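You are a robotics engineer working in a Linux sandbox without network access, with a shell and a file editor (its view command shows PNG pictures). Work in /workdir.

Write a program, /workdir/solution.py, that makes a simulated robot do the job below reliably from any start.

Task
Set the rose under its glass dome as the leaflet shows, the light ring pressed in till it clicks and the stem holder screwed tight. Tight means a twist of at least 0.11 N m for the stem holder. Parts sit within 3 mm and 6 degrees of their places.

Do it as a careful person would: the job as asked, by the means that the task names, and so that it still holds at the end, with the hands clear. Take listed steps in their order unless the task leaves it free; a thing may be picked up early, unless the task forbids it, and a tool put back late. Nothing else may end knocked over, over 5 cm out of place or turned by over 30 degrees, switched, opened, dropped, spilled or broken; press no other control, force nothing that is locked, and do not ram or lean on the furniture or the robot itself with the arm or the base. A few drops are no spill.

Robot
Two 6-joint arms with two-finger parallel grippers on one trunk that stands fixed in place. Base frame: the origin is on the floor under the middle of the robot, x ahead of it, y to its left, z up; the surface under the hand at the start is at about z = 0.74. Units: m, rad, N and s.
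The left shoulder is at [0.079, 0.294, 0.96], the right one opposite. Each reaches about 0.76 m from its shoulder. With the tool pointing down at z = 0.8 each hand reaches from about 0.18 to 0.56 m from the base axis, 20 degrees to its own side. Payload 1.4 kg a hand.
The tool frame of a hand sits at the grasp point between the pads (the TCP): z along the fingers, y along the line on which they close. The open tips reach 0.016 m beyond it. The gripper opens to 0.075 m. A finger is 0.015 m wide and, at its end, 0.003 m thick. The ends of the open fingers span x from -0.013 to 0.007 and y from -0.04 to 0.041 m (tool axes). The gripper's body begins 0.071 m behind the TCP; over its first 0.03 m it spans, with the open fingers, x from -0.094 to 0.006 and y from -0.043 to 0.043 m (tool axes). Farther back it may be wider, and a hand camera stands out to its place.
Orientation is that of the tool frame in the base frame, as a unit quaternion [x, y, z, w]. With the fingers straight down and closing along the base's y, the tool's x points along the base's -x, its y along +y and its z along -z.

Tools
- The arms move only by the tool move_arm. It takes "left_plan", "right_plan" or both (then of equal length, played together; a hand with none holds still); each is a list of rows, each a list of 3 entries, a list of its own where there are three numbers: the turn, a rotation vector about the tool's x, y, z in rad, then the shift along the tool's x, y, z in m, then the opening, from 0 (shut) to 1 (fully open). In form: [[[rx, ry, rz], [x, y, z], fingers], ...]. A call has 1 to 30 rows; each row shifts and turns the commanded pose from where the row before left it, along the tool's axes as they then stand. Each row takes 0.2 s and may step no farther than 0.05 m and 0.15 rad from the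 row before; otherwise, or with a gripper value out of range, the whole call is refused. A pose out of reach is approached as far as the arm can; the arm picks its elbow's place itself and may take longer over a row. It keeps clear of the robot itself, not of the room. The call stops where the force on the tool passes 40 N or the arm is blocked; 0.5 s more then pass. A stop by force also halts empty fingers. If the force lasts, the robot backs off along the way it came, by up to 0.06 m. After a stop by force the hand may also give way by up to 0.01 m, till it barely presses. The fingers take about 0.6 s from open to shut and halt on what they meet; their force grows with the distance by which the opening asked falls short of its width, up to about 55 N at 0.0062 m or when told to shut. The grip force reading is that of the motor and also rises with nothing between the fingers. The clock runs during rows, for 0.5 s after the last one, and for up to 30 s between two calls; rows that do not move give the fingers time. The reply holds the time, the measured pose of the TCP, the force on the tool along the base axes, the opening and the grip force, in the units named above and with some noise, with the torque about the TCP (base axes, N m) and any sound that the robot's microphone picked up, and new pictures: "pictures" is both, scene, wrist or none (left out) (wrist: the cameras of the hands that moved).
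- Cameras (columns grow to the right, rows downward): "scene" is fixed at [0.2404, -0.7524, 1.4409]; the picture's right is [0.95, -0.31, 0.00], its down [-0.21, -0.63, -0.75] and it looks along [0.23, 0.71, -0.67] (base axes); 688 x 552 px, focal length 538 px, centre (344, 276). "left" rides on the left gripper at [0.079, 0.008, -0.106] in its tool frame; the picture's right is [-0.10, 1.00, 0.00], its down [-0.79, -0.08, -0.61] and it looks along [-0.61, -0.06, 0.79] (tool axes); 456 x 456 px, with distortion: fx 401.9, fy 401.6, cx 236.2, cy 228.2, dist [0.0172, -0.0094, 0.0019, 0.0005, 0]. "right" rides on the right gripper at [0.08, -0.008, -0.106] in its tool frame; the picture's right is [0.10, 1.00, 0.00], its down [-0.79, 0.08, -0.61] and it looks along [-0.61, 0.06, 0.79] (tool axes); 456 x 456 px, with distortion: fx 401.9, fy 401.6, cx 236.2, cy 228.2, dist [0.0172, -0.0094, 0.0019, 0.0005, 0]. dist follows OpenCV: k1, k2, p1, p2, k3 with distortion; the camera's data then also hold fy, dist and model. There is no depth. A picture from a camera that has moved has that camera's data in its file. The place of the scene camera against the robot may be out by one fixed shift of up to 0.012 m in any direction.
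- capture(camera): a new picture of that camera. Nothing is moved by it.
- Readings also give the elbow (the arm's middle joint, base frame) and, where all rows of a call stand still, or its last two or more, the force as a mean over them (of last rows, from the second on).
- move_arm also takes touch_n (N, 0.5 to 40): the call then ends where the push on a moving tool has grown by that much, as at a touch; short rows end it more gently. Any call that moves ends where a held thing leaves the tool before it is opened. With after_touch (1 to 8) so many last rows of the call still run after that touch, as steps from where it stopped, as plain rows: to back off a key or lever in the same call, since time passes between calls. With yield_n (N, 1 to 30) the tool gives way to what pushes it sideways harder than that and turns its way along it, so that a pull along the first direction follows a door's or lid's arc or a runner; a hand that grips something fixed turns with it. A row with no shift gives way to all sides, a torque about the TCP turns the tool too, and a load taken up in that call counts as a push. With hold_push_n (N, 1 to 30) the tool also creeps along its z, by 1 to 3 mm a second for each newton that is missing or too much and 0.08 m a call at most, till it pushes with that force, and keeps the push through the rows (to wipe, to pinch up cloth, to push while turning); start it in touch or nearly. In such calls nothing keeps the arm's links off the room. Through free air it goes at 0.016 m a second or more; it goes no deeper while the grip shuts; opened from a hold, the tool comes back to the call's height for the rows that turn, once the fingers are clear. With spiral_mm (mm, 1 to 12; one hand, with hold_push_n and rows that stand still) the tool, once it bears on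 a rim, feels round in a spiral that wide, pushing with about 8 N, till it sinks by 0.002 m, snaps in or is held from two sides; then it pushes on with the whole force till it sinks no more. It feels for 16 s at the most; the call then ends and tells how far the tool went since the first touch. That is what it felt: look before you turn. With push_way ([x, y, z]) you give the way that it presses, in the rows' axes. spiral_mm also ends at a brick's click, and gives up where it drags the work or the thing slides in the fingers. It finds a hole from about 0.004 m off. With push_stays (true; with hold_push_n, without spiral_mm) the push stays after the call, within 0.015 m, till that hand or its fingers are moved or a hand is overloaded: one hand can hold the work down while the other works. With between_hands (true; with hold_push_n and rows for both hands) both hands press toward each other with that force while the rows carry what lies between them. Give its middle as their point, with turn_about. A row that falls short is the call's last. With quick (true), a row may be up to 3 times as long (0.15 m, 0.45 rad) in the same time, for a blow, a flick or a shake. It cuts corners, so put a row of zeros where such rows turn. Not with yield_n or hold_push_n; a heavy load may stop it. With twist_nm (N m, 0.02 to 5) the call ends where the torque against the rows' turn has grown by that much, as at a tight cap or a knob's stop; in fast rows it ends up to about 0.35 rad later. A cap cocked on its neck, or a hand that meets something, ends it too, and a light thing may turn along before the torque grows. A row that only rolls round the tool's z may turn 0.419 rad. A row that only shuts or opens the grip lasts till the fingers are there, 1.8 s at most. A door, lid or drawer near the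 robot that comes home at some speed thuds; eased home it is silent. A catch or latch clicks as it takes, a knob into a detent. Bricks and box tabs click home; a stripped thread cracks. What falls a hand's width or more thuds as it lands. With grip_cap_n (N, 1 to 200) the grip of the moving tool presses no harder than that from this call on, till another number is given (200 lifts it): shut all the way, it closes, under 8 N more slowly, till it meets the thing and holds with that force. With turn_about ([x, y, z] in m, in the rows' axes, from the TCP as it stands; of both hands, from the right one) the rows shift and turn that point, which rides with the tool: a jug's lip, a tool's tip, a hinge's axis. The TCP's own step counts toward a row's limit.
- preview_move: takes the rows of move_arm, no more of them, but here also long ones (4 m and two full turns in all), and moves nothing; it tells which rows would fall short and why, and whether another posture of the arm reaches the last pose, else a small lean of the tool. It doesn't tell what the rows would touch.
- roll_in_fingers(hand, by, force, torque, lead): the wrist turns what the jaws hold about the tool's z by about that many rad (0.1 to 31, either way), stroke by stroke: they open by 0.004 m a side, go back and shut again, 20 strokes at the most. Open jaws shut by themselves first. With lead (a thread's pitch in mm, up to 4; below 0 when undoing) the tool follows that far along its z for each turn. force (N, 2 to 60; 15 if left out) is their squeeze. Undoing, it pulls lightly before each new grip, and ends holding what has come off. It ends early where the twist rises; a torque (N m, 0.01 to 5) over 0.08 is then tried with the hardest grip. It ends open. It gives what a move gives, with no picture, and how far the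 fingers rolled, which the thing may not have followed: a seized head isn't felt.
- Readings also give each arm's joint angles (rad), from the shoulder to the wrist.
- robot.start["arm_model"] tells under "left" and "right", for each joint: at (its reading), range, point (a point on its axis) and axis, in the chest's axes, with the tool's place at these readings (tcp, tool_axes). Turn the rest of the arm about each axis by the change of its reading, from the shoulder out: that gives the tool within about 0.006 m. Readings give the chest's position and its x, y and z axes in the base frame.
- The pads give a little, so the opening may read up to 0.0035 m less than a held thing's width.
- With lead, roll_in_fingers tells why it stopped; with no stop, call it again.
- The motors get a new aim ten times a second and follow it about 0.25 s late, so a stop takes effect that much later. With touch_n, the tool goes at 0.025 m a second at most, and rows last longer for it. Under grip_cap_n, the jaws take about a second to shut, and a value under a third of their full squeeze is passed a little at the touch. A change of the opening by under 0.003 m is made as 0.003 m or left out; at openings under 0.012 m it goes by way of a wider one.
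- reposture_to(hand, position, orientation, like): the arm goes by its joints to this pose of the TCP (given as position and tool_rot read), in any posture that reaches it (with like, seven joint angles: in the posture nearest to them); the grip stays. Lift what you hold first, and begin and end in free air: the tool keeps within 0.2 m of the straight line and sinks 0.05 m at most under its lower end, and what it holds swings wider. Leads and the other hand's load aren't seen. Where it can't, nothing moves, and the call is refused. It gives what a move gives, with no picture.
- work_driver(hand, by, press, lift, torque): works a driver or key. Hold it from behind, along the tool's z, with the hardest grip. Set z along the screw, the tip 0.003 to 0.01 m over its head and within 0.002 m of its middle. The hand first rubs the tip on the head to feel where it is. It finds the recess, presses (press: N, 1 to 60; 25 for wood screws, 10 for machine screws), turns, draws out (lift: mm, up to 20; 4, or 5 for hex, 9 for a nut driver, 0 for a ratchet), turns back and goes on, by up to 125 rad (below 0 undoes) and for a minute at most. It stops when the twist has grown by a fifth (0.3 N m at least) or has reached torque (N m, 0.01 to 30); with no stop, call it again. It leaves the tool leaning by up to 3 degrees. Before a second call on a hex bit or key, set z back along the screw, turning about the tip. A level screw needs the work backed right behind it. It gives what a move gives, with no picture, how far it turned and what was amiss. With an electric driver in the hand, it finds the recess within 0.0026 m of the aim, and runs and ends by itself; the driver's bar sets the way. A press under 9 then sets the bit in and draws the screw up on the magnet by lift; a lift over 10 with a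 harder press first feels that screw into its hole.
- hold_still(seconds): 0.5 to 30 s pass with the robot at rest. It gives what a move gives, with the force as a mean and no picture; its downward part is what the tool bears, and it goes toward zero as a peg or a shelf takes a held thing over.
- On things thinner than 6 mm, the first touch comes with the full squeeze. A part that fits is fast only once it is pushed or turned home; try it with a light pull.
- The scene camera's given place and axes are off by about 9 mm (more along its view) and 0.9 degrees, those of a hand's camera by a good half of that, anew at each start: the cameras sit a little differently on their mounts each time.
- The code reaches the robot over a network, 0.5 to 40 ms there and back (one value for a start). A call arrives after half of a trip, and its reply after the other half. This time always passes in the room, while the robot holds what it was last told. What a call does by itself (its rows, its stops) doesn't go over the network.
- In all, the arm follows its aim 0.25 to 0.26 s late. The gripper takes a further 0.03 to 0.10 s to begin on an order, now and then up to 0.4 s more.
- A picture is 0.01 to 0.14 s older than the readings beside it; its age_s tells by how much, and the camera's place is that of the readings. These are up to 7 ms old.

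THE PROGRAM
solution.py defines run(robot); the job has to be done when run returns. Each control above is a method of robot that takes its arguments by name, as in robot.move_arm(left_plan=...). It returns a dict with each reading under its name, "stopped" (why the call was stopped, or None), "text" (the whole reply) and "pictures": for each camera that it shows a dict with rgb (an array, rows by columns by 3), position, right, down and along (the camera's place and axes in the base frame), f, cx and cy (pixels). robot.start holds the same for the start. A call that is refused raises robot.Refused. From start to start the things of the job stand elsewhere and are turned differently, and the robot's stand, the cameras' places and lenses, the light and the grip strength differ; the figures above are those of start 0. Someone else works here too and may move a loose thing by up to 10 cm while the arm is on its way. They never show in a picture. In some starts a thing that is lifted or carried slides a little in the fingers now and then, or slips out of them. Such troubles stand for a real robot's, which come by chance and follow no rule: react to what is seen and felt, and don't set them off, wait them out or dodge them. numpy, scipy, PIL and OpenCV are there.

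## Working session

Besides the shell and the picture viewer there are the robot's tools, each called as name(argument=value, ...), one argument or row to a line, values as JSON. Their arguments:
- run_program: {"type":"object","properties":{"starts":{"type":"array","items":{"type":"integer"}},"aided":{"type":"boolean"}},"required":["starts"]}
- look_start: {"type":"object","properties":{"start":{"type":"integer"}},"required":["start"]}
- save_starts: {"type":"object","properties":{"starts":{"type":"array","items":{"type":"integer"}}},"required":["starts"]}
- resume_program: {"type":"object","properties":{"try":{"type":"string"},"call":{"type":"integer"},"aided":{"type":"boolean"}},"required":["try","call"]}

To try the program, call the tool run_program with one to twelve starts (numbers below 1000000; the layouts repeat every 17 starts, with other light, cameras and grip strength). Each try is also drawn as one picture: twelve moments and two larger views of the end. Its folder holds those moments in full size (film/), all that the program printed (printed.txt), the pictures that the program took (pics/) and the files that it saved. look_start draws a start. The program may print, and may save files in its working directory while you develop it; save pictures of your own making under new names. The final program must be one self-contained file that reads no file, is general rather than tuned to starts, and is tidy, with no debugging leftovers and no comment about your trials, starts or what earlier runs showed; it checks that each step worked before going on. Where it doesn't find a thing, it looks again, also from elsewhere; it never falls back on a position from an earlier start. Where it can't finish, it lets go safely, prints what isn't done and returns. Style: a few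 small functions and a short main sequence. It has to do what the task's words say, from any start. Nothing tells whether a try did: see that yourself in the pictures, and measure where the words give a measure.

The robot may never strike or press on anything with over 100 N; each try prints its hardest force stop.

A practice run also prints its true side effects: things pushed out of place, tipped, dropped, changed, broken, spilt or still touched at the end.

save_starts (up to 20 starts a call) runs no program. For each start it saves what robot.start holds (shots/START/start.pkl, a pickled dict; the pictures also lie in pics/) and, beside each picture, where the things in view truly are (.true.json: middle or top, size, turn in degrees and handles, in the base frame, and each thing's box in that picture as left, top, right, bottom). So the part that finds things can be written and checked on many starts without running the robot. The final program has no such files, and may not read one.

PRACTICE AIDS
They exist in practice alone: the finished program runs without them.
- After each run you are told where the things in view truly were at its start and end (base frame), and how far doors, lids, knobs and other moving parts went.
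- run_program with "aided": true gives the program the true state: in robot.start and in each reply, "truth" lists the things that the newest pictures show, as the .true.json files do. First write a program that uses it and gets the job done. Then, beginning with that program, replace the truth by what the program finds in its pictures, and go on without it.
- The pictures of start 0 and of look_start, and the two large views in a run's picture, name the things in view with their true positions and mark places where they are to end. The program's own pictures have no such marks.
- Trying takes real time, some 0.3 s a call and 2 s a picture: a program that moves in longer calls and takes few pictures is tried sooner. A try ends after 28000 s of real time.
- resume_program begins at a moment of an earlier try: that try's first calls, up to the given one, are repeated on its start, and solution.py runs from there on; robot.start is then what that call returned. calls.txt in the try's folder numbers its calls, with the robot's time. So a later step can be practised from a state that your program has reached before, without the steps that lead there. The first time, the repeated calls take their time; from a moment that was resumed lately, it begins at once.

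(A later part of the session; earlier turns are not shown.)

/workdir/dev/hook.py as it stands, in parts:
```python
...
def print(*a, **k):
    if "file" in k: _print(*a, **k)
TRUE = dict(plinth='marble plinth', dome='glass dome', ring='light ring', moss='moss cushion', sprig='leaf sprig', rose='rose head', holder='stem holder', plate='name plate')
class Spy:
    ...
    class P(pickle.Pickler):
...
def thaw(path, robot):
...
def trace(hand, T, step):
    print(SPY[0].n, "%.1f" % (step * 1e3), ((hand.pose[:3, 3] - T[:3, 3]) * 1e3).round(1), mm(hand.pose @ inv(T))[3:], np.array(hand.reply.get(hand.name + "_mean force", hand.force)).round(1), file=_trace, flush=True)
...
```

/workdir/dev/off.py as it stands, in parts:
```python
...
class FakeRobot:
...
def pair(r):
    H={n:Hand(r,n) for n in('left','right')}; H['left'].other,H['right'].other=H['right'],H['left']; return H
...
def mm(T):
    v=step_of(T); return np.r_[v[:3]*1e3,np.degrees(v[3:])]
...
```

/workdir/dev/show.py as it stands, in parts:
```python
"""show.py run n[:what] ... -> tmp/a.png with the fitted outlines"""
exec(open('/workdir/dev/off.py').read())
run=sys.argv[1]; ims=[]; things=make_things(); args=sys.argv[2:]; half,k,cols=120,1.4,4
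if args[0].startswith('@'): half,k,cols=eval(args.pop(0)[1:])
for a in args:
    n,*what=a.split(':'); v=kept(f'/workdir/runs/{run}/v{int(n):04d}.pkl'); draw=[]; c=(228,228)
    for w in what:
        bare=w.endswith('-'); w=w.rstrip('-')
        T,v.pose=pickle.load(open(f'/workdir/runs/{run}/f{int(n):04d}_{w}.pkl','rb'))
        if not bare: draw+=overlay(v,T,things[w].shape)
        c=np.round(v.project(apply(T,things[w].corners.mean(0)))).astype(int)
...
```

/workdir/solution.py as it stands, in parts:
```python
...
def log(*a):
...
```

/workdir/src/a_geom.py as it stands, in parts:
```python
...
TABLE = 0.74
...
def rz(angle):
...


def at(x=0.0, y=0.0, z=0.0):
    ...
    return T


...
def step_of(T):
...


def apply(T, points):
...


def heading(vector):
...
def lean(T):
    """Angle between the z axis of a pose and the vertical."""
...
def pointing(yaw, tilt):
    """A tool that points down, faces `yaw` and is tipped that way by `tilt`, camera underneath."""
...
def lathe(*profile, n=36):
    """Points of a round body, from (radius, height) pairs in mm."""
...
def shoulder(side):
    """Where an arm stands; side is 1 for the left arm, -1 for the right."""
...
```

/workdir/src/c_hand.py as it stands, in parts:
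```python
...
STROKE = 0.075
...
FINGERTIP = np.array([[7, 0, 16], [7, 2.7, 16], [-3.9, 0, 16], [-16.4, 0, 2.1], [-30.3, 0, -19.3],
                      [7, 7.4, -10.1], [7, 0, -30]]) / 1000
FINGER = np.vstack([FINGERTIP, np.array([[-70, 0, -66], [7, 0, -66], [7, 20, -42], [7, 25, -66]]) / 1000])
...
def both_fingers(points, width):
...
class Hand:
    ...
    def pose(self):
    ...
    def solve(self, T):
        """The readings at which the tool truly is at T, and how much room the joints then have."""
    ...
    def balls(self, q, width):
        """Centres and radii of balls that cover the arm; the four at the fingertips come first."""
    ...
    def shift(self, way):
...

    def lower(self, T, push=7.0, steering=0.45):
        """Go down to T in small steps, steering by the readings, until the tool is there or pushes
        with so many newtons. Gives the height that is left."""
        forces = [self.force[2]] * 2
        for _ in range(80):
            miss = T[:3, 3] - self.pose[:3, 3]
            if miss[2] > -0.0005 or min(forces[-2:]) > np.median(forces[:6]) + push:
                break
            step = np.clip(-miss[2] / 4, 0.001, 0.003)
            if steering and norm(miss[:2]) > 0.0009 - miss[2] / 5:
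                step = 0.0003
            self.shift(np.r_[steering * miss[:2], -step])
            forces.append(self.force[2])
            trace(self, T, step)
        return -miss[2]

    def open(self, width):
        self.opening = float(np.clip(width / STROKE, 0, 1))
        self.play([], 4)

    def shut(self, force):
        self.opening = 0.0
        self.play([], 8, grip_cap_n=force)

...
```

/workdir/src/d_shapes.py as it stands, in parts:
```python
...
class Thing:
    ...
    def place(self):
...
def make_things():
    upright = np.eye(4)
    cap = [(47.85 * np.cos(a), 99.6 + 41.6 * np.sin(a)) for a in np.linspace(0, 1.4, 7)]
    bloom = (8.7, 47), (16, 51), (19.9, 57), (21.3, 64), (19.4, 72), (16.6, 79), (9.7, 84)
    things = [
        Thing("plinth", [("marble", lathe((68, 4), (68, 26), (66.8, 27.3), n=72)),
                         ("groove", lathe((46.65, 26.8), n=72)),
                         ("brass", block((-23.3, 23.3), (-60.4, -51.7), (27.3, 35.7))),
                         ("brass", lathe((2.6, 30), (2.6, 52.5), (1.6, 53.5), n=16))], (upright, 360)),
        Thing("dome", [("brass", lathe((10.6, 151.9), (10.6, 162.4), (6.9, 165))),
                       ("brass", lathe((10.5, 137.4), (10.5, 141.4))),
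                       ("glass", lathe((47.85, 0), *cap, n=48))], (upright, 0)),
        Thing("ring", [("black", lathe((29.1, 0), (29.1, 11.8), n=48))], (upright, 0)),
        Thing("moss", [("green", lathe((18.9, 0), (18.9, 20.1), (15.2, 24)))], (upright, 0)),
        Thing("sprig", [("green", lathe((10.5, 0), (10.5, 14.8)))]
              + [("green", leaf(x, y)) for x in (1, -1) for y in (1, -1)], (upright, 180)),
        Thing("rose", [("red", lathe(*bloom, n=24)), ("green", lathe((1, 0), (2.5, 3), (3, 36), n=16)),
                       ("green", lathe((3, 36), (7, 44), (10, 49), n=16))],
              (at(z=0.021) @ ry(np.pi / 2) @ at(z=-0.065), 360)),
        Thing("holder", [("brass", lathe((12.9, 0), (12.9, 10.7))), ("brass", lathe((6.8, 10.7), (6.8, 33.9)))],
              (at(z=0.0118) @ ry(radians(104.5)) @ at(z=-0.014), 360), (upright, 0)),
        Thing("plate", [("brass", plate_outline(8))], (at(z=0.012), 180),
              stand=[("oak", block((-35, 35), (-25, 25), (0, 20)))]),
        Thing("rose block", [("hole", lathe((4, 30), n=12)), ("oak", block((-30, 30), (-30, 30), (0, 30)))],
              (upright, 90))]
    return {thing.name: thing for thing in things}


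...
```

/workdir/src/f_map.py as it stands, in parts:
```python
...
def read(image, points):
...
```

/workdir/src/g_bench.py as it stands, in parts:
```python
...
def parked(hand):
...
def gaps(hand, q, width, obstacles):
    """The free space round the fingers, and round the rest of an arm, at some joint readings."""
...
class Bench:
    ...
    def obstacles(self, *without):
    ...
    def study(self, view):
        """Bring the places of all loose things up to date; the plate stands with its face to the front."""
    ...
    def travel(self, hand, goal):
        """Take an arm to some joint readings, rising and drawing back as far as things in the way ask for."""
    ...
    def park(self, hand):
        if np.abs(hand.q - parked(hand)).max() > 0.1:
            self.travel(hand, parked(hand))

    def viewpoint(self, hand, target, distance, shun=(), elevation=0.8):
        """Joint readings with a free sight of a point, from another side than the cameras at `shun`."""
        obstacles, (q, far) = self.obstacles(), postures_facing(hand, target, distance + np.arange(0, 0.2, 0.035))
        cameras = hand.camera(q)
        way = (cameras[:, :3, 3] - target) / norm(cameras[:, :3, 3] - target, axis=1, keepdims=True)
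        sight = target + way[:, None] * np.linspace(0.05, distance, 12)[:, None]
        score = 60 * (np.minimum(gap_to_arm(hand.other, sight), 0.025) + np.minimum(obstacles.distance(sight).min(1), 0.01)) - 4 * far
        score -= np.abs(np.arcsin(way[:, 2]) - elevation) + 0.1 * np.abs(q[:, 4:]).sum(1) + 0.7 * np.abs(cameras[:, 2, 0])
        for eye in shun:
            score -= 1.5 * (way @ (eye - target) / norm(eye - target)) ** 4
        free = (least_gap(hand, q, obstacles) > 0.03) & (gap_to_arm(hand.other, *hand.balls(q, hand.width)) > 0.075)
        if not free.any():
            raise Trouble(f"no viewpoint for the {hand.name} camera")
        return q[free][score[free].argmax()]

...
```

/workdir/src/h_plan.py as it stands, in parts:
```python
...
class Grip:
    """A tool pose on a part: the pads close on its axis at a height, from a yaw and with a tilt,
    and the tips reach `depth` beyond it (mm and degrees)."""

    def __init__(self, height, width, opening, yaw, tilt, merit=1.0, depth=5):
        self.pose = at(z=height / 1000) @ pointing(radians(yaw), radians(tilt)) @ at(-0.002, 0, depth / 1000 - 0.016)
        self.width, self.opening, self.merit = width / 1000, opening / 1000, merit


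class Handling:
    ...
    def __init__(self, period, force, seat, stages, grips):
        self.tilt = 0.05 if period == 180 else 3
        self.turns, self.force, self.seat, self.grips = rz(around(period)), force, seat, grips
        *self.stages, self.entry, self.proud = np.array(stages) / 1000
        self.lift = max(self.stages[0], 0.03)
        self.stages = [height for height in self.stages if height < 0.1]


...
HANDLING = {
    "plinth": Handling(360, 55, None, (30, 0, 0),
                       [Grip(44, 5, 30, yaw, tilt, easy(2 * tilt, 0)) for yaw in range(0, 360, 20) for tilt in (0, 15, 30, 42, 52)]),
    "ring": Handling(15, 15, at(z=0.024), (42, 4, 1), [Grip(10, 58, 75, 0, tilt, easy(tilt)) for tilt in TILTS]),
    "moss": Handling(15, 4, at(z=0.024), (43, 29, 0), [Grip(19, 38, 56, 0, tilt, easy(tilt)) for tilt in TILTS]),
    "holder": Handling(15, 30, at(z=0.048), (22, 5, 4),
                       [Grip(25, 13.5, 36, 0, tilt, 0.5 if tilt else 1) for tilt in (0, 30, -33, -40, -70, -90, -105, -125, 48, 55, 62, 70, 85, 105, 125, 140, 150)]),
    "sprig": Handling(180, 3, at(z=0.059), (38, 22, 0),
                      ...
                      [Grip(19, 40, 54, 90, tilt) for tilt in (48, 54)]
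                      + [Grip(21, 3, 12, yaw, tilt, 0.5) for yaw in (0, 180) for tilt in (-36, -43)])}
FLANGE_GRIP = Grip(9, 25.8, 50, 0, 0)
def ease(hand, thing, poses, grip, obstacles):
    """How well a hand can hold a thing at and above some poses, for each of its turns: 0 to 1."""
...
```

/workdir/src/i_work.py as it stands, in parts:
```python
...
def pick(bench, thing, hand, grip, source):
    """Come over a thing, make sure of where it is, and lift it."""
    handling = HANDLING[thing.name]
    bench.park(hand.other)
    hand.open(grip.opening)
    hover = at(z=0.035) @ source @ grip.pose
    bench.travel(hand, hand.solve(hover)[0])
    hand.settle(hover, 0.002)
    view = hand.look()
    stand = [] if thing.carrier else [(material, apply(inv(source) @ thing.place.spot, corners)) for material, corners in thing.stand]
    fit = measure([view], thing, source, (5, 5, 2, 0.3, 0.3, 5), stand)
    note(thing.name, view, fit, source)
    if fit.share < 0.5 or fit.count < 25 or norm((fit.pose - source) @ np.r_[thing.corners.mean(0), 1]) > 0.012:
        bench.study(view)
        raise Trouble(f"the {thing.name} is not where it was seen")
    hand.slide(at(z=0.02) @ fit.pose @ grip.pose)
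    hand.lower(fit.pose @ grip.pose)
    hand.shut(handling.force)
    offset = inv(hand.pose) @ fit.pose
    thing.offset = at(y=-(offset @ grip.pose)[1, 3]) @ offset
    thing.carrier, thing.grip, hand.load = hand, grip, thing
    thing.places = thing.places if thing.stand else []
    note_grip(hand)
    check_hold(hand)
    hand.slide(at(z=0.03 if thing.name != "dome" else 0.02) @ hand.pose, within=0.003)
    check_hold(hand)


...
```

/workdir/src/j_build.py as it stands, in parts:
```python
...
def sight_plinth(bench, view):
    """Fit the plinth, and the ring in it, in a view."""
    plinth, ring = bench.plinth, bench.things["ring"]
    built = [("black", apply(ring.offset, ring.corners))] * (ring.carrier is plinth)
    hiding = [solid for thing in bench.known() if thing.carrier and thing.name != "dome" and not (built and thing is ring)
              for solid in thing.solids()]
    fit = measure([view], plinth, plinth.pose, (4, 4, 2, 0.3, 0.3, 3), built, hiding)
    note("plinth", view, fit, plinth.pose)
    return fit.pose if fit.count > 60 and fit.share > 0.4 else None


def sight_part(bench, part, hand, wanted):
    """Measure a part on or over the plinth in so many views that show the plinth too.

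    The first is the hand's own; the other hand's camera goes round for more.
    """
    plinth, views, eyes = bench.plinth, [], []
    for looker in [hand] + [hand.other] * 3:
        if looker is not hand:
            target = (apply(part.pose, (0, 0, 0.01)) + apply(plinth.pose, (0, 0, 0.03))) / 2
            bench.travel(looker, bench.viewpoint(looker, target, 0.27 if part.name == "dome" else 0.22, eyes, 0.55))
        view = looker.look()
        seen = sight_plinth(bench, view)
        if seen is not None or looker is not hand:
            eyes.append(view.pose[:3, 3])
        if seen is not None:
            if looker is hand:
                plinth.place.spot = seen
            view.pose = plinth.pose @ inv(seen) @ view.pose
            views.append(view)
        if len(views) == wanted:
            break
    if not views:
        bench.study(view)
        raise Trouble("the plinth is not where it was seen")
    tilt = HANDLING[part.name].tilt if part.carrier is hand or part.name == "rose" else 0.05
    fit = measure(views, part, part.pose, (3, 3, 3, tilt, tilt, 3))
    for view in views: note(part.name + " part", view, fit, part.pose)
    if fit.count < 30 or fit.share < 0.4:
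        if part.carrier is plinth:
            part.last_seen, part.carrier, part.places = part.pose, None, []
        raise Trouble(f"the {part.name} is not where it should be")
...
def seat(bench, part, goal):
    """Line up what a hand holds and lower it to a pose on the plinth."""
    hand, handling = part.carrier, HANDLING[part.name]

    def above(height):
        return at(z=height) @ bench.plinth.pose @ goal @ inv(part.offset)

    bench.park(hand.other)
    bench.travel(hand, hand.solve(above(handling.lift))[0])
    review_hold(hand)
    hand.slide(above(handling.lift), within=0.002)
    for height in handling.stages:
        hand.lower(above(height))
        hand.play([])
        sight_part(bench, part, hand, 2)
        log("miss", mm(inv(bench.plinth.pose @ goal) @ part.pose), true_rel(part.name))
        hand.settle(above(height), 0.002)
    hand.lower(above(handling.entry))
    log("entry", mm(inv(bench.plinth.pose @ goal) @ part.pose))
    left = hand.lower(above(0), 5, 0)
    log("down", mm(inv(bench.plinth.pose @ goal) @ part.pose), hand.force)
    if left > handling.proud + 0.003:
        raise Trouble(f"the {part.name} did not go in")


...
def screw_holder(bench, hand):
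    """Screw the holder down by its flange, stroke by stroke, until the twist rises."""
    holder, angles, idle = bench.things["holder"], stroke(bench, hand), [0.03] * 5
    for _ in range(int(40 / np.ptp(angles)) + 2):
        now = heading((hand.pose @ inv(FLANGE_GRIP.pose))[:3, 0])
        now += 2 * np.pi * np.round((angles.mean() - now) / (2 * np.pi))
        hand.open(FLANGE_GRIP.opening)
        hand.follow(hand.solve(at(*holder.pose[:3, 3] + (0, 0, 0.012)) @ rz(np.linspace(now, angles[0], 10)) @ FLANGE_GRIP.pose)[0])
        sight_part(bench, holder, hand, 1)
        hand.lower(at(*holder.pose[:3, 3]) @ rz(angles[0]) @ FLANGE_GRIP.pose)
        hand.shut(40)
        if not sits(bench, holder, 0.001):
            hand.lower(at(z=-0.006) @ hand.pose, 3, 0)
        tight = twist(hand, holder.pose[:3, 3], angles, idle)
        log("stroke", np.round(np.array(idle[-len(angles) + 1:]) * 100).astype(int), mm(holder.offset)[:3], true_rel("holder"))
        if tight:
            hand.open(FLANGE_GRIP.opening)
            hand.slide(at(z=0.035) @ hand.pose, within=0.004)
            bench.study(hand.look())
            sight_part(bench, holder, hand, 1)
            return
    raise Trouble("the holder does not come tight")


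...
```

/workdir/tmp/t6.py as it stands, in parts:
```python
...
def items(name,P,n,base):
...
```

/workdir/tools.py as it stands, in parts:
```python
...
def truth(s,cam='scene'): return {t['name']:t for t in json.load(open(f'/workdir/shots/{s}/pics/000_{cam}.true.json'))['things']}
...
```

View /workdir/tmp/a.png

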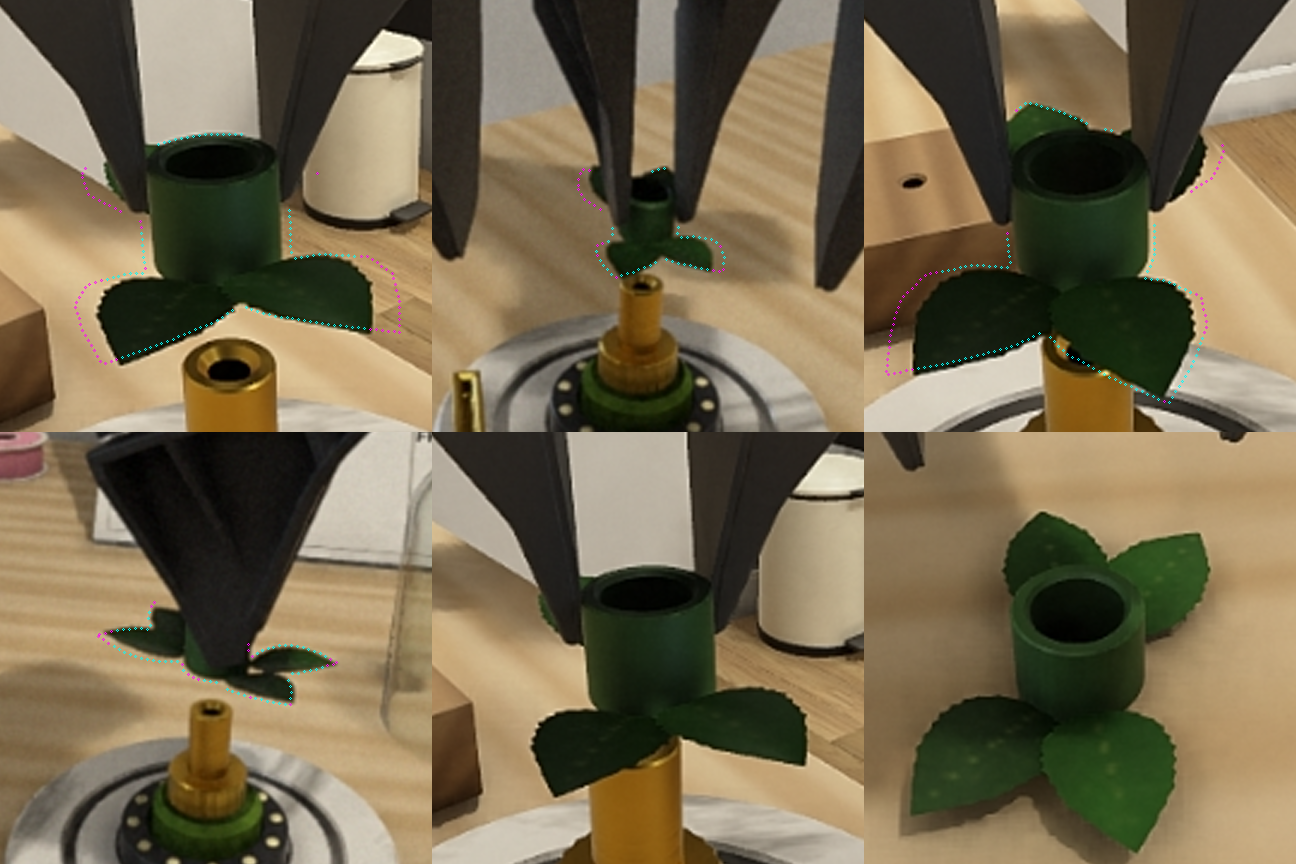

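```bash
cd /workdir; cat > tmp/q1.py <<'E'
exec(open('/workdir/dev/off.py').read())
h=pair(FakeRobot())['left']
for roll in (0,30,90):
  out=[]
  for t in (0,15,30,42,47,50,54,60,70,80):
    r=np.arange(.4,.85,.002); T=at(*shoulder(1)[:2],TABLE+.013)@at(r)@pointing(0,radians(t))@rz(radians(roll))@at(-.002,0,-.011)
    q,room=h.solve(T); k=np.flatnonzero(room>0.02)
    if len(k):
        c,rad=h.balls(q[k[-1]],0.04 if roll<90 else 0); out.append("%d:%.3f/%d"%(t,r[k[-1]],(c[20:,2]-rad[20:]-TABLE).min()*1e3))
  print(roll,*out)
import json
for s in range(17):
    T=truth(s); row=[]
    for n,k in TRUE.items():
        if k in T:
            c=np.array(T[k]['centre'][:2]); d=min(norm(c-shoulder(x)[:2]) for x in (1,-1))
            if d>0.6: row.append("%s %.3f (%.2f,%.2f y%d)"%(n,d,*c,T[k]['yaw']))
    print(s,*row)
E
python tmp/q1.py; ./l 025_start2 12 170; grep -a "plan plinth\|SAT holder" runs/025_start2/log.txt
```

```text
0 0:0.482/87 15:0.548/87 30:0.614/61 42:0.662/31 47:0.682/18 50:0.692/10 54:0.704/0 60:0.722/-16 70:0.744/-42 80:0.754/-67
30 0:0.486/87 15:0.554/83 30:0.618/65 42:0.666/37 47:0.686/24 50:0.696/16 54:0.708/6 60:0.724/-8 70:0.744/-34 80:0.754/-59
90 0:0.526/87 15:0.590/77 30:0.652/61 42:0.694/44 47:0.710/37 50:0.718/32 54:0.726/26 60:0.738/16 70:0.748/0 80:0.748/-17
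0 sprig 0.700 (0.70,0.02 y29)
1
2
3 holder 0.657 (0.71,0.23 y-67)
4
5
6
7
8 dome 0.648 (0.67,0.09 y-150)
9 moss 0.662 (0.66,-0.01 y-132)
10 plinth 0.655 (0.68,0.09 y91)
11 sprig 0.607 (0.67,0.28 y-157)
12
13
14
15
16
1036 1364s SAT dome -0.9 -0.2 -1 0 0 -106.4 True T:-11 y190 t0 z21-186
1036 1364s frozen dome
1036 1364s AGAIN no way to move the plate
1038 1367s AGAIN no way to move the plate
1040 1370s AGAIN no way to move the plate
1042 1372s AGAIN no way to move the plate
1044 1375s AGAIN no way to move the plate
1046 1378s AGAIN no way to move the plate
1048 1380s AGAIN no way to move the plate
1050 1383s AGAIN no way to move the plate
1052 1386s TROUBLE the plate could not be put in its place
1057 1403s END ring=T:00 y237 t0 z24-37 moss=T:00 y252 t0 z24-48 holder=T:00 y41 t0 z48-82 sprig=T:1-1 y1 t0 z59-74 rose=T:-21 y287 t4 z60-149 dome=T:-11 y190 t0 z21-186 
[79 171s] plan plinth right 0.0 [ 0.45 -0.07] True
[112 210s] plan plinth right 0.0 [ 0.45 -0.07] True
[671 898s] SAT holder [-1.   0.4 -1.8  0.   0.   1.1] True T:0,0 y42 t0 z48-82
```

```bash
cd /workdir; cat > tmp/q2.py <<'E'
exec(open('/workdir/dev/off.py').read())
for tag in ('plinth','holder','dome'):
    b=thaw('/workdir/runs/025_start2/%s.bench'%tag,None); pl=b.things['plate']; H=HANDLING['plate']
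    print(tag,'plinth',b.plinth.pose[:2,3],np.degrees(heading(b.plinth.pose[:3,0])).round(),'plate',pl.pose[:2,3],np.degrees(heading(pl.pose[:3,0])).round())
    ob=b.obstacles(pl); goal=b.plinth.pose@H.seat
    for h in b.hands:
        for g in H.grips:
            a,c=ease(h,pl,pl.pose,g,ob).max(),ease(h,pl,goal,g,ob).max()
            q,room=h.solve(goal@g.pose); f,r=gaps(h,q,g.opening,ob)
            if tag=='dome' or a*c>0: print('  ',h.name,np.degrees(np.pi-lean(g.pose)).round(),g.width,'take %.2f seat %.2f room %.2f fingers %.1f rest %.1f'%(a,c,room,f*1e3,r*1e3))
E
python tmp/q2.py
```

```text
plinth plinth [ 0.45 -0.07] 129.0 plate [ 0.28 -0.29] -80.0
   right 36.0 0.003 take 0.84 seat 0.77 room 0.43 fingers 11.2 rest 50.0
   right 43.0 0.003 take 0.84 seat 0.76 room 0.37 fingers 10.9 rest 43.7
holder plinth [ 0.45 -0.07] 129.0 plate [ 0.28 -0.29] -80.0
   right 36.0 0.003 take 0.84 seat 0.76 room 0.38 fingers 11.9 rest 46.5
   right 43.0 0.003 take 0.84 seat 0.65 room 0.31 fingers 10.8 rest 43.9
dome plinth [ 0.45 -0.07] 129.0 plate [ 0.28 -0.29] -80.0
   left 48.0 0.04 take 0.00 seat 0.00 room -0.29 fingers -6.0 rest -9.1
   left 54.0 0.04 take 0.00 seat 0.00 room -0.36 fingers -1.5 rest 0.4
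   left 36.0 0.003 take 0.00 seat 0.00 room -0.94 fingers -4.5 rest 0.0
   left 43.0 0.003 take 0.00 seat 0.00 room -0.95 fingers -1.5 rest 7.5
   left 36.0 0.003 take 0.00 seat 0.00 room -0.43 fingers 35.1 rest -21.0
   left 43.0 0.003 take 0.00 seat 0.00 room -0.52 fingers 50.5 rest -29.9
   right 48.0 0.04 take 0.00 seat 0.00 room -1.06 fingers -6.0 rest -32.8
   right 54.0 0.04 take 0.00 seat 0.00 room -1.07 fingers -6.0 rest -33.0
   right 36.0 0.003 take 0.84 seat 0.00 room 0.41 fingers -4.5 rest 0.0
   right 43.0 0.003 take 0.84 seat 0.00 room 0.34 fingers -1.5 rest 7.5
   right 36.0 0.003 take 0.83 seat 0.00 room -0.28 fingers -6.0 rest -40.0
   right 43.0 0.003 take 0.68 seat 0.00 room -0.28 fingers -6.0 rest -40.0
```

```bash
cd /workdir; cat > tmp/q3.py <<'E'
import re,numpy as np,glob
for d in sorted(glob.glob('/workdir/runs/025_start[24]')):
    rows=np.array([[float(x) for x in re.findall(r'-?\d+\.?\d*',l)] for l in open(d+'/trace.txt')])
    logs=[(int(l[1:].split()[0]),l.split(']',1)[1].split()) for l in open(d+'/log.txt') if l.startswith('[')]
    cut=np.flatnonzero((np.diff(rows[:,0])>1)|(np.diff(rows[:,4])>3))+1
    for seg in np.split(rows,cut):
        if len(seg)<4: continue
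        nxt=[w for n,w in logs if n>=seg[-1,0]][0]
        rot=np.linalg.norm(seg[:,5:7]-seg[0,5:7],axis=1); stall=0; best=seg[0,4]; acc=0
        for r in seg[1:]:
            acc+=r[1]
            if r[4]<best-0.8: best=r[4]; acc=0
            stall=max(stall,acc)
        print(d[-1],int(seg[0,0]),len(seg),'%.0f>%.1f'%(seg[0,4],seg[-1,4]),'rot %.1f stall %.1f f0 %.0f fmax %.1f'%(rot.max(),stall,np.median(seg[:3,10]),seg[:,10].max()),*nxt[:3][:2 if nxt[0]=='grip' else 1 if nxt[0][0]!='v' else 3],end=' | ' if int(seg[0,0])%2 else '\n')
E
python tmp/q3.py
```

```text
2 96 12 20>-1.2 rot 0.2 stall 1.3 f0 0 fmax 1.4 grip plinth
2 122 9 12>4.0 rot 0.6 stall 2.5 f0 -10 fmax 3.8 frozen
2 149 12 20>0.5 rot 0.3 stall 1.0 f0 1 fmax 1.2 grip ring | 2 177 18 36>-0.9 rot 0.9 stall 0.0 f0 -1 fmax 1.4 entry | 2 195 6 3>0.1 rot 0.3 stall 3.0 f0 1 fmax 9.3 down | 2 205 25 16>-3.0 rot 0.4 stall 10.0 f0 1 fmax 20.4 !! | 2 244 11 19>-0.5 rot 0.2 stall 1.6 f0 0 fmax 1.3 grip moss
2 273 10 13>-0.4 rot 0.2 stall 1.0 f0 0 fmax 1.7 entry | 2 283 14 26>1.5 rot 0.1 stall 2.0 f0 1 fmax 6.6 down | 2 315 11 17>-0.2 rot 0.2 stall 3.0 f0 0 fmax 1.8 grip holder | 2 340 8 11>1.9 rot 0.5 stall 1.3 f0 1 fmax 10.8 plan
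2 362 15 18>2.0 rot 0.8 stall 7.0 f0 1 fmax 9.3 grip holder
2 387 13 11>0.5 rot 0.7 stall 2.0 f0 1 fmax 1.7 plan | 2 431 9 17>-0.0 rot 0.1 stall 1.0 f0 0 fmax 1.4 grip holder | 2 451 6 7>0.5 rot 0.2 stall 0.0 f0 0 fmax 1.1 v458 r plinth: | 2 463 10 15>-1.1 rot 0.1 stall 1.0 f0 1 fmax 1.2 entry | 2 473 7 4>2.4 rot 0.8 stall 4.0 f0 5 fmax 10.1 down | 2 499 10 9>-1.0 rot 0.4 stall 4.4 f0 0 fmax 1.5 stroke | 2 528 8 9>0.3 rot 0.4 stall 2.2 f0 0 fmax 1.1 stroke
2 555 10 8>-0.8 rot 0.5 stall 2.1 f0 -0 fmax 2.1 stroke | 2 584 10 9>-0.4 rot 0.4 stall 1.4 f0 -0 fmax 1.1 stroke
2 613 9 8>0.1 rot 0.5 stall 2.0 f0 0 fmax 1.4 stroke | 2 641 9 11>-0.3 rot 0.1 stall 1.3 f0 -0 fmax 1.0 rise | 2 683 11 18>-0.5 rot 0.1 stall 0.0 f0 0 fmax 1.2 grip sprig | 2 713 11 15>-1.1 rot 0.5 stall 1.0 f0 1 fmax 1.2 entry | 2 724 10 20>0.3 rot 0.3 stall 0.0 f0 6 fmax 9.4 down
2 756 11 19>0.2 rot 0.2 stall 1.2 f0 1 fmax 1.9 grip rose
2 777 12 10>-0.7 rot 0.6 stall 2.1 f0 -1 fmax 3.8 plan | 2 805 10 18>0.3 rot 0.1 stall 1.0 f0 1 fmax 1.4 grip rose | 2 838 11 16>-1.1 rot 0.3 stall 2.0 f0 1 fmax 1.5 entry
2 849 14 16>0.4 rot 0.8 stall 4.0 f0 1 fmax 2.8 down | 2 887 11 19>-0.1 rot 0.1 stall 1.0 f0 1 fmax 1.5 grip dome | 2 909 34 85>0.3 rot 0.4 stall 1.0 f0 -2 fmax -0.8 v944 r plinth: | 2 954 21 46>-1.0 rot 0.1 stall 1.1 f0 -2 fmax -1.5 v976 r plinth:
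2 992 23 9>1.2 rot 2.9 stall 8.8 f0 -2 fmax 5.4 entry
2 1015 6 6>-0.3 rot 0.7 stall 1.5 f0 7 fmax 7.8 down | 4 92 10 18>-0.2 rot 0.2 stall 0.0 f0 1 fmax 1.1 grip plinth
4 115 11 11>1.0 rot 0.2 stall 3.0 f0 -9 fmax 6.6 frozen | 4 138 10 18>0.1 rot 0.1 stall 0.3 f0 1 fmax 1.4 grip ring
4 165 17 36>-0.7 rot 0.6 stall 1.0 f0 0 fmax 1.4 entry | 4 189 18 17>-1.1 rot 0.7 stall 7.0 f0 1 fmax 14.9 !! | 4 217 11 19>0.2 rot 0.1 stall 1.0 f0 0 fmax 1.4 grip moss | 4 244 9 13>0.4 rot 0.3 stall 1.0 f0 -0 fmax 1.0 entry
4 253 15 28>0.9 rot 0.2 stall 3.0 f0 1 fmax 6.6 down | 4 284 11 17>0.3 rot 0.2 stall 2.0 f0 0 fmax 6.2 grip holder
4 306 13 11>3.1 rot 1.9 stall 3.1 f0 0 fmax 6.7 plan
4 334 11 17>4.4 rot 0.7 stall 5.8 f0 1 fmax 9.3 grip holder
4 355 16 7>1.9 rot 2.5 stall 3.9 f0 0 fmax 6.7 plan | 4 384 9 18>0.4 rot 0.2 stall 0.0 f0 1 fmax 1.1 grip holder
4 401 7 7>0.4 rot 0.2 stall 1.3 f0 -0 fmax 0.8 v409 l plinth: | 4 418 10 15>-0.8 rot 0.2 stall 1.0 f0 0 fmax 0.8 entry
4 428 7 4>2.7 rot 0.3 stall 4.0 f0 6 fmax 12.5 down
4 457 9 10>-0.1 rot 0.5 stall 2.5 f0 1 fmax 1.3 stroke | 4 467 4 6>4.6 rot 0.6 stall 2.9 f0 6 fmax 13.4 stroke | 4 490 9 11>0.2 rot 0.4 stall 1.0 f0 0 fmax 1.3 stroke
4 519 11 12>-0.6 rot 0.6 stall 3.0 f0 1 fmax 1.2 stroke | 4 550 10 13>0.0 rot 0.4 stall 1.0 f0 -0 fmax 1.4 stroke
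4 580 10 13>-0.6 rot 0.3 stall 3.0 f0 -0 fmax 2.0 stroke
4 610 9 14>0.4 rot 0.2 stall 1.0 f0 0 fmax 1.2 rise
4 644 10 18>-0.7 rot 0.1 stall 1.0 f0 0 fmax 1.8 grip sprig
4 672 9 14>-0.1 rot 0.2 stall 1.2 f0 0 fmax 1.6 entry
4 681 11 18>-0.8 rot 0.2 stall 1.0 f0 0 fmax 3.9 down | 4 711 11 19>-0.6 rot 0.4 stall 0.0 f0 1 fmax 1.6 grip rose | 4 746 10 14>0.4 rot 0.4 stall 1.7 f0 1 fmax 1.2 entry
4 756 27 17>0.7 rot 4.4 stall 10.0 f0 1 fmax 6.8 down
4 813 12 18>-1.9 rot 0.4 stall 2.0 f0 1 fmax 1.7 grip dome | 4 837 35 87>-0.6 rot 0.2 stall 1.0 f0 -2 fmax -1.2 v873 l plinth: | 4 884 19 45>0.5 rot 1.1 stall 1.9 f0 -3 fmax -1.3 v904 l plinth:
4 925 40 7>1.0 rot 7.1 stall 14.2 f0 -2 fmax 6.7 entry | 4 965 22 6>4.8 rot 7.0 stall 23.1 f0 7 fmax 12.9 down | 4 1003 33 86>0.4 rot 0.3 stall 1.4 f0 -2 fmax -1.3 v1037 l plinth: | 4 1049 19 46>0.3 rot 0.4 stall 1.0 f0 -2 fmax -1.2 v1069 l plinth: | 4 1077 10 9>-0.1 rot 1.1 stall 3.0 f0 -2 fmax 0.3 entry | 4 1087 10 4>0.5 rot 1.3 stall 6.0 f0 -2 fmax 1.1 down | 4 1124 11 17>0.0 rot 0.2 stall 1.0 f0 1 fmax 2.1 grip plate
4 1144 10 6>-0.5 rot 0.4 stall 5.0 f0 -1 fmax 1.2 v1155 r plinth:
4 1162 11 14>0.4 rot 0.6 stall 3.0 f0 1 fmax 1.4 entry
4 1173 9 6>2.6 rot 1.0 stall 4.2 f0 2 fmax 8.9 down | 
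```

```bash
cd /workdir; grep -ah "grip moss\|grip rose\|grip sprig" runs/025_start*/log.txt | awk '{print $4,$6,$8}' | sort | tr '\n' ';'; python dev/show.py 025_start4 @130,1.7,3 793:plinth 912:plinth 915:plinth 1103:plinth 1158:plinth 1185:plinth && echo ok
```

```text
moss 36.1 6.3;moss 36.7 7.5;moss 36.8 6.9;moss 37.1 7.4;rose 34.9 5.5;rose 35.6 4.1;rose 36.7 3.9;sprig 17.2 6.3;sprig 17.3 5.0;sprig 17.8 4.3;sprig 17.9 4.0;sprig 18.3 3.1;ok
```

View /workdir/tmp/a.png

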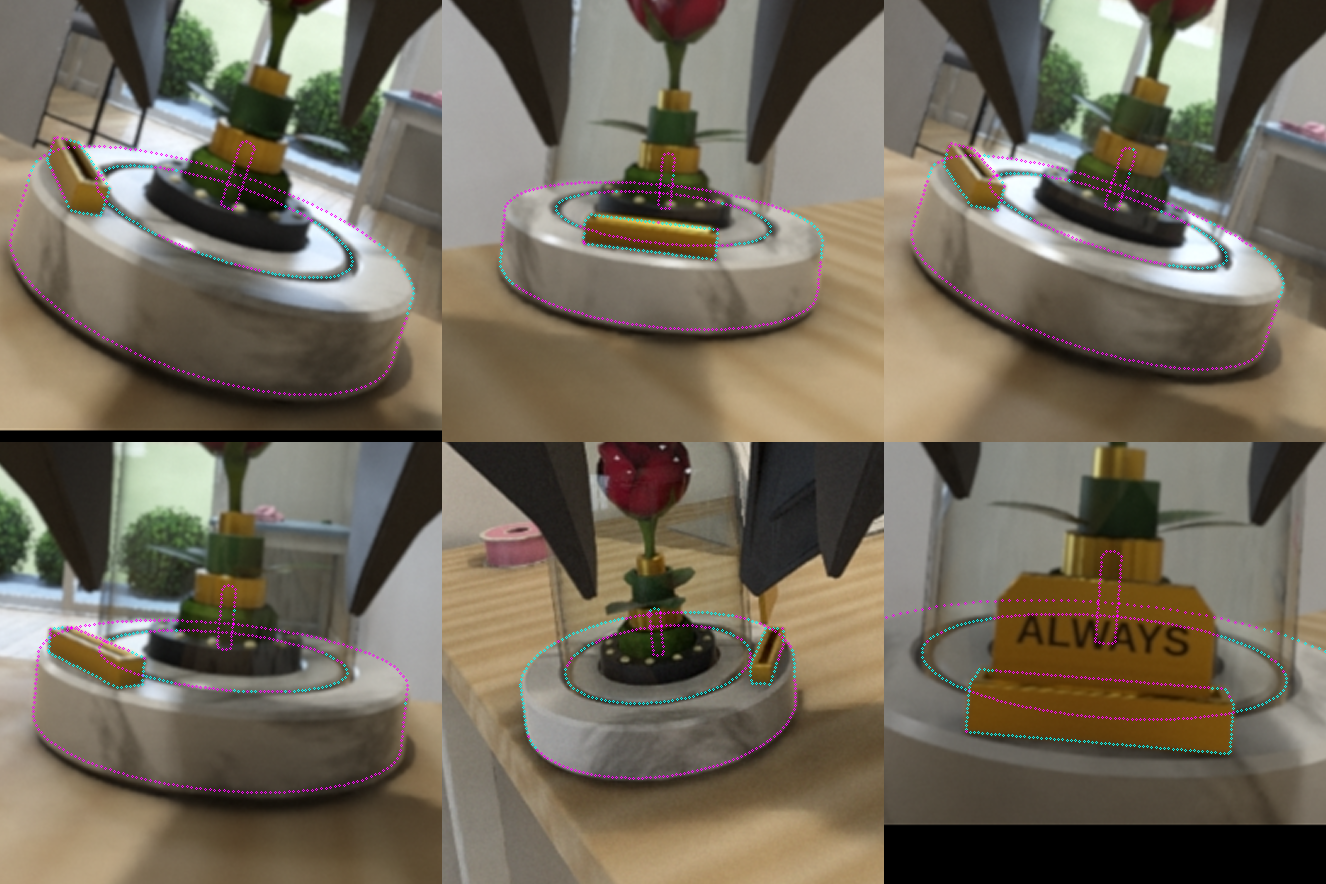

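```bash
cd /workdir; grep -a "plan holder\|grip holder" runs/025_start[124]/log.txt | sed 's/runs.025_start//; s/.log.txt//; s/[][]//g' | tr -s ' ' | cut -d' ' -f1,3-9 | awk '/grip/{print prev, $5} {prev=$0}'; cat > tmp/q4.py <<'E'
exec(open('/workdir/dev/off.py').read())
# finger polygon vs flange
for t in (0,30,-33,-40,-70,-90,-105,-125,48,55,62,70,85,105,125,140,150):
    g=Grip(25,13.5,36,0,t); P=apply(g.pose,FINGER*(1,0,1))*1e3; hull=cv2.convexHull(P[:,[0,2]].astype(np.float32))
    d=min(-cv2.pointPolygonTest(hull,(float(x),float(z)),True) for x in np.linspace(-11,11,23) for z in (0,5,10.7))
    print(t,'%.1f'%d,end='; ')
print()
# plate face grip vs dome
from scipy.spatial import ConvexHull
rng=np.random.default_rng(0)
tip=FINGERTIP; upper=np.array([[7,7.4,-10.1],[7,0,-10],[-30.3,0,-19.3],[-30.3,3,-19.3],[-70,0,-66],[-70,8,-66],[7,0,-66],[7,20,-42],[7,25,-66]])/1e3
tip=np.vstack([tip,[[-.0164,.003,.002],[-.0303,.003,-.0193]]])
def cloud(P): w=rng.dirichlet(np.ones(len(P))*.15,6000); return w@P
F=np.vstack([cloud(tip),cloud(upper)]); body=np.array([[x,y,z] for x in np.linspace(-94,6,11) for y in (-43,0,43) for z in (-71,-86,-101)]+[[x,y,z] for x in (75,100) for y in (-22,22) for z in (-103,-130)])/1e3
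def dome_gap(P):
    r=norm(P[:,:2],axis=1); z=P[:,2]-.1206
    return np.minimum(np.where(z>0,np.hypot(r,z*1.15)-.048,r-.048),np.hypot(r,np.maximum(P[:,2]-.186,0))-.011).min()*1e3
for t in (-45,-36,-25,-15,15,30,45):
  row=[]
  for aside in (0,6,12):
    T=at(0,-.056,.029)@at(-np.sign(t)*aside/1e3)@Grip(21,3,12,0,t).pose
    row.append('%d: %.1f/%.1f body %.0f'%(aside,dome_gap(apply(T,np.vstack(both_fingers(F,.003)))),dome_gap(apply(T,np.vstack(both_fingers(F,.009)))),dome_gap(apply(T,body))))
  print(t,' | '.join(row))
E
python tmp/q4.py
```

```text
1:297 plan holder right 90.0 0.33 0.1 False 25.0
1:326 plan holder right 90.0 0.33 0.1 False 13.3
1:371 plan holder left 70.0 0.35 0.03 False 13.3
1:424 plan holder right 0.0 0.39 -0.1 True 13.3
2:302 plan holder left 125.0 0.29 0.18 False 13.0
2:350 plan holder left 70.0 0.38 0.03 False 13.2
2:420 plan holder right 0.0 0.45 -0.07 True 13.2
4:272 plan holder right 70.0 0.27 0.15 False 13.0
4:321 plan holder left 70.0 0.46 0.17 False 13.3
4:373 plan holder left 0.0 0.47 0.3 True 13.0
0 9.3; 30 7.5; -33 6.9; -40 6.7; -70 1.4; -90 -4.5; -105 -9.2; -125 -13.7; 48 7.2; 55 7.3; 62 7.5; 70 7.9; 85 8.9; 105 6.0; 125 0.4; 140 -4.2; 150 -7.4; 
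-45 0: -1.3/-3.8 body 9 | 6: 1.8/-0.9 body 15 | 12: 3.6/0.6 body 20
-36 0: -4.2/-6.7 body -1 | 6: -0.9/-3.4 body 5 | 12: 2.6/0.2 body 10
-25 0: -9.1/-11.7 body -14 | 6: -5.9/-8.4 body -8 | 12: -2.3/-4.5 body -3
-15 0: -14.4/-17.0 body -24 | 6: -11.3/-13.9 body -19 | 12: -7.9/-10.3 body -14
15 0: -12.8/-15.6 body -28 | 6: -11.2/-13.9 body -26 | 12: -9.5/-12.3 body -25
30 0: -7.5/-10.5 body -21 | 6: -6.2/-9.1 body -19 | 12: -4.4/-7.2 body -15
45 0: -2.0/-4.7 body -11 | 6: 0.5/-2.2 body -7 | 12: 2.7/-0.1 body -3
```

```bash
cd /workdir
python - <<'E'
import re
def sub(path, old, new):
    s=open(path).read(); assert s.count(old)==1,(path,old,s.count(old)); open(path,'w').write(s.replace(old,new))
s=open('src/c_hand.py').read()
a=s.index('    def lower('); b=s.index('    def open(')
s=s[:a]+'''    def lower(self, T, push=7.0, guided=0.0):
        """Go down to T in small steps until the tool is there, pushes with so many newtons or bends the wrist.

        The readings steer it, but for the last stretch, on which a seat guides it. Gives the height that is left.
        """
        start, forces = self.pose, [self.force[2]] * 2
        for _ in range(90):
            aside, height = (T - self.pose)[:2, 3], (self.pose - T)[2, 3]
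            bent = norm(step_of(self.pose @ inv(start))[3:5])
            if height < 0.0005 or min(forces[-2:]) > np.median(forces[:6]) + push or bent > 0.022:
                break
            steered = height > guided
            step = np.clip(min(abs(height - guided), height) / 4, 0.001, 0.003 if steered else 0.002)
            if steered and norm(aside) > 0.0009 + (height - guided) / 5:
                step = 0.0003
            self.shift(np.r_[0.45 * steered * aside, -step])
            forces.append(self.force[2])
            trace(self, T, step)
        return height

'''+s[b:]
open('src/c_hand.py','w').write(s)
sub('src/c_hand.py','''    def shut(self, force):
        self.opening = 0.0
''','''    def shut(self, force, width=0.0):
        self.opening = width / STROKE
''')
sub('src/d_shapes.py','''("brass", lathe((10.5, 137.4), (10.5, 141.4))),
''','''("brass", lathe((10.5, 137.4), (10.5, 141.4))), ("brass", lathe((4.6, 141), (4.6, 152), n=16)),
''')
sub('src/g_bench.py','''            self.travel(hand, parked(hand))
''','''            self.travel(hand, parked(hand))
        if not hand.load and hand.opening < 1:
            hand.open(STROKE)
''')
sub('src/g_bench.py','''            score -= 1.5 * (way @ (eye - target) / norm(eye - target)) ** 4
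''','''            score -= 2.5 * (way @ (eye - target) / norm(eye - target)) ** 4
''')
sub('src/h_plan.py','''    and the tips reach `depth` beyond it (mm and degrees)."""

    def __init__(self, height, width, opening, yaw, tilt, merit=1.0, depth=5):
        self.pose = at(z=height / 1000) @ pointing(radians(yaw), radians(tilt)) @ at(-0.002, 0, depth / 1000 - 0.016)
''','''    and the tips reach `depth` beyond it; it may be rolled, or set off along the yaw (mm and degrees)."""

    def __init__(self, height, width, opening, yaw, tilt, merit=1.0, depth=5, roll=0, offset=0):
        self.pose = (rz(radians(yaw)) @ at(offset / 1000, 0, height / 1000) @ pointing(0, radians(tilt))
                     @ rz(radians(roll)) @ at(-0.002, 0, depth / 1000 - 0.016))
''')
sub('src/h_plan.py','''for tilt in (0, 30, -33, -40, -70, -90, -105, -125, 48, 55, 62, 70, 85, 105, 125, 140, 150)]),''',
'''for tilt in (0, 30, -33, -40, 48, 55, 62, 70, 85, 105)]
                       + [Grip(6, 25.8, 44, 0, tilt, 0.45) for tilt in (-70, -90, -105, -125, 125, 140, 150)]),''')
sub('src/h_plan.py','''[Grip(21, 3, 12, yaw, tilt, 0.5) for yaw in (0, 180) for tilt in (-36, -43)]''','''[Grip(21, 3, 10, yaw, -47, 0.5, offset=13) for yaw in (0, 180)]''')
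sub('src/h_plan.py','''self.tilt = 0.05 if period == 180 else 3''','''self.tilt = 0.05 if period == 180 else 2''')
sub('src/i_work.py','''    hand.shut(handling.force)
''','''    hand.shut(handling.force, grip.width - 0.002 if thing.name == "sprig" else 0)
''')
sub('src/j_build.py','''fit.count > 60 and fit.share > 0.4 else None''','''fit.count * fit.share > 22 else None''')
sub('src/j_build.py','''    hand.lower(above(handling.entry))
    log("entry", mm(inv(bench.plinth.pose @ goal) @ part.pose))
    left = hand.lower(above(0), 5, 0)
''','''    left = hand.lower(above(0), 5, handling.entry)
''')
sub('src/j_build.py','''hand.lower(at(z=-0.006) @ hand.pose, 3, 0)''','''hand.lower(at(z=-0.006) @ hand.pose, 3, 1)''')
sub('src/j_build.py','''    for looker in [hand] + [hand.other] * 3:''','''    for looker in [hand] + [hand.other] * 4:''')
sub('src/j_build.py','''    if not views:
        bench.study(view)''','''    if len(views) < wanted:
        bench.study(view)''')
E
cat > tmp/q5.py <<'E'
exec(open('/workdir/dev/off.py').read())
b=thaw('/workdir/runs/025_start2/dome.bench',None); pl=b.things['plate']; H=HANDLING['plate']; h=b.hands[1]; g=H.grips[2]
spot=b.plinth.place.spot.copy()
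for k in range(8):
    b.plinth.place.spot=at(.0007*k,.0011*k)@spot@rz(.07*(k-4)); ob=b.obstacles(pl); goal=b.plinth.pose@H.seat
    q,room=h.solve(goal@g.pose); print('take %.2f seat %.2f'%(ease(h,pl,pl.pose,g,ob).max(),ease(h,pl,goal,g,ob).max()),np.array(gaps(h,q,g.opening,ob))*1e3,np.array(gaps(h,q,0,ob))*1e3)
b=thaw('/workdir/runs/025_start3/moss.bench',None); th=b.things['holder']; h=b.hands[0]; ob=b.obstacles(th)
print(th.pose[:3,3],np.degrees(heading(th.pose[:3,2])),np.degrees(heading(th.pose[:2,3]-shoulder(1)[:2])),h.trim[6:9])
for tilt in (55,62,70,90,110,130,140,150,-70,-90,-110,-125,-140):
    row=[]
    for roll in (0,-20,20,-40,40,-60,60,-90,90):
        g=Grip(6,25.8,44,0,tilt,roll=roll); T=th.pose@HANDLING['holder'].turns@g.pose; q,room=h.solve(T); f,r=gaps(h,q,.044,ob)
        ok=(np.abs(T[:,2,1])<.3)&(room>.02)&(f>0)&(r>.002)
        if ok.any(): k=np.flatnonzero(ok)[room[ok].argmax()]; row.append('roll%d slant%.2f room%.2f f%.0f r%.0f'%(roll,T[k,2,1],room[k],f[k]*1e3,r[k]*1e3))
    print(tilt,row)
E
python tmp/q5.py
```

```text
take 0.42 seat 0.00 [-6.   7.5] [-6.   7.5]
take 0.42 seat 0.00 [-6.   7.5] [-6.   7.5]
take 0.42 seat 0.00 [-2. 18.] [-2. 18.]
take 0.42 seat 0.00 [-1. 18.] [ 3.5 18. ]
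take 0.42 seat 0.00 [ 0.   23.09] [ 6.5  23.09]
take 0.42 seat 0.00 [ 0. 18.] [ 4.5 18. ]
take 0.42 seat 0.00 [ 0.   23.04] [ 6.5  23.04]
take 0.42 seat 0.00 [ 0.   23.01] [ 3.5  23.01]
[0.7  0.25 0.76] -67.7094216156129 -4.526715354217585 [0.01 0.01 0.  ]
55 []
62 []
70 []
90 []
110 ['roll-90 slant0.00 room0.38 f13 r29']
130 ['roll-60 slant0.13 room0.54 f10 r20', 'roll-90 slant-0.25 room0.49 f7 r22']
140 ['roll-20 slant0.29 room0.31 f6 r32', 'roll-40 slant0.29 room0.63 f6 r12', 'roll-60 slant0.03 room0.54 f12 r9']
150 ['roll-20 slant0.25 room0.35 f7 r12', 'roll-40 slant-0.02 room0.15 f13 r10']
-70 []
-90 ['roll60 slant-0.13 room0.14 f10 r20']
-110 ['roll90 slant0.00 room0.38 f13 r29']
-125 ['roll90 slant-0.19 room0.48 f9 r25']
-140 []
```

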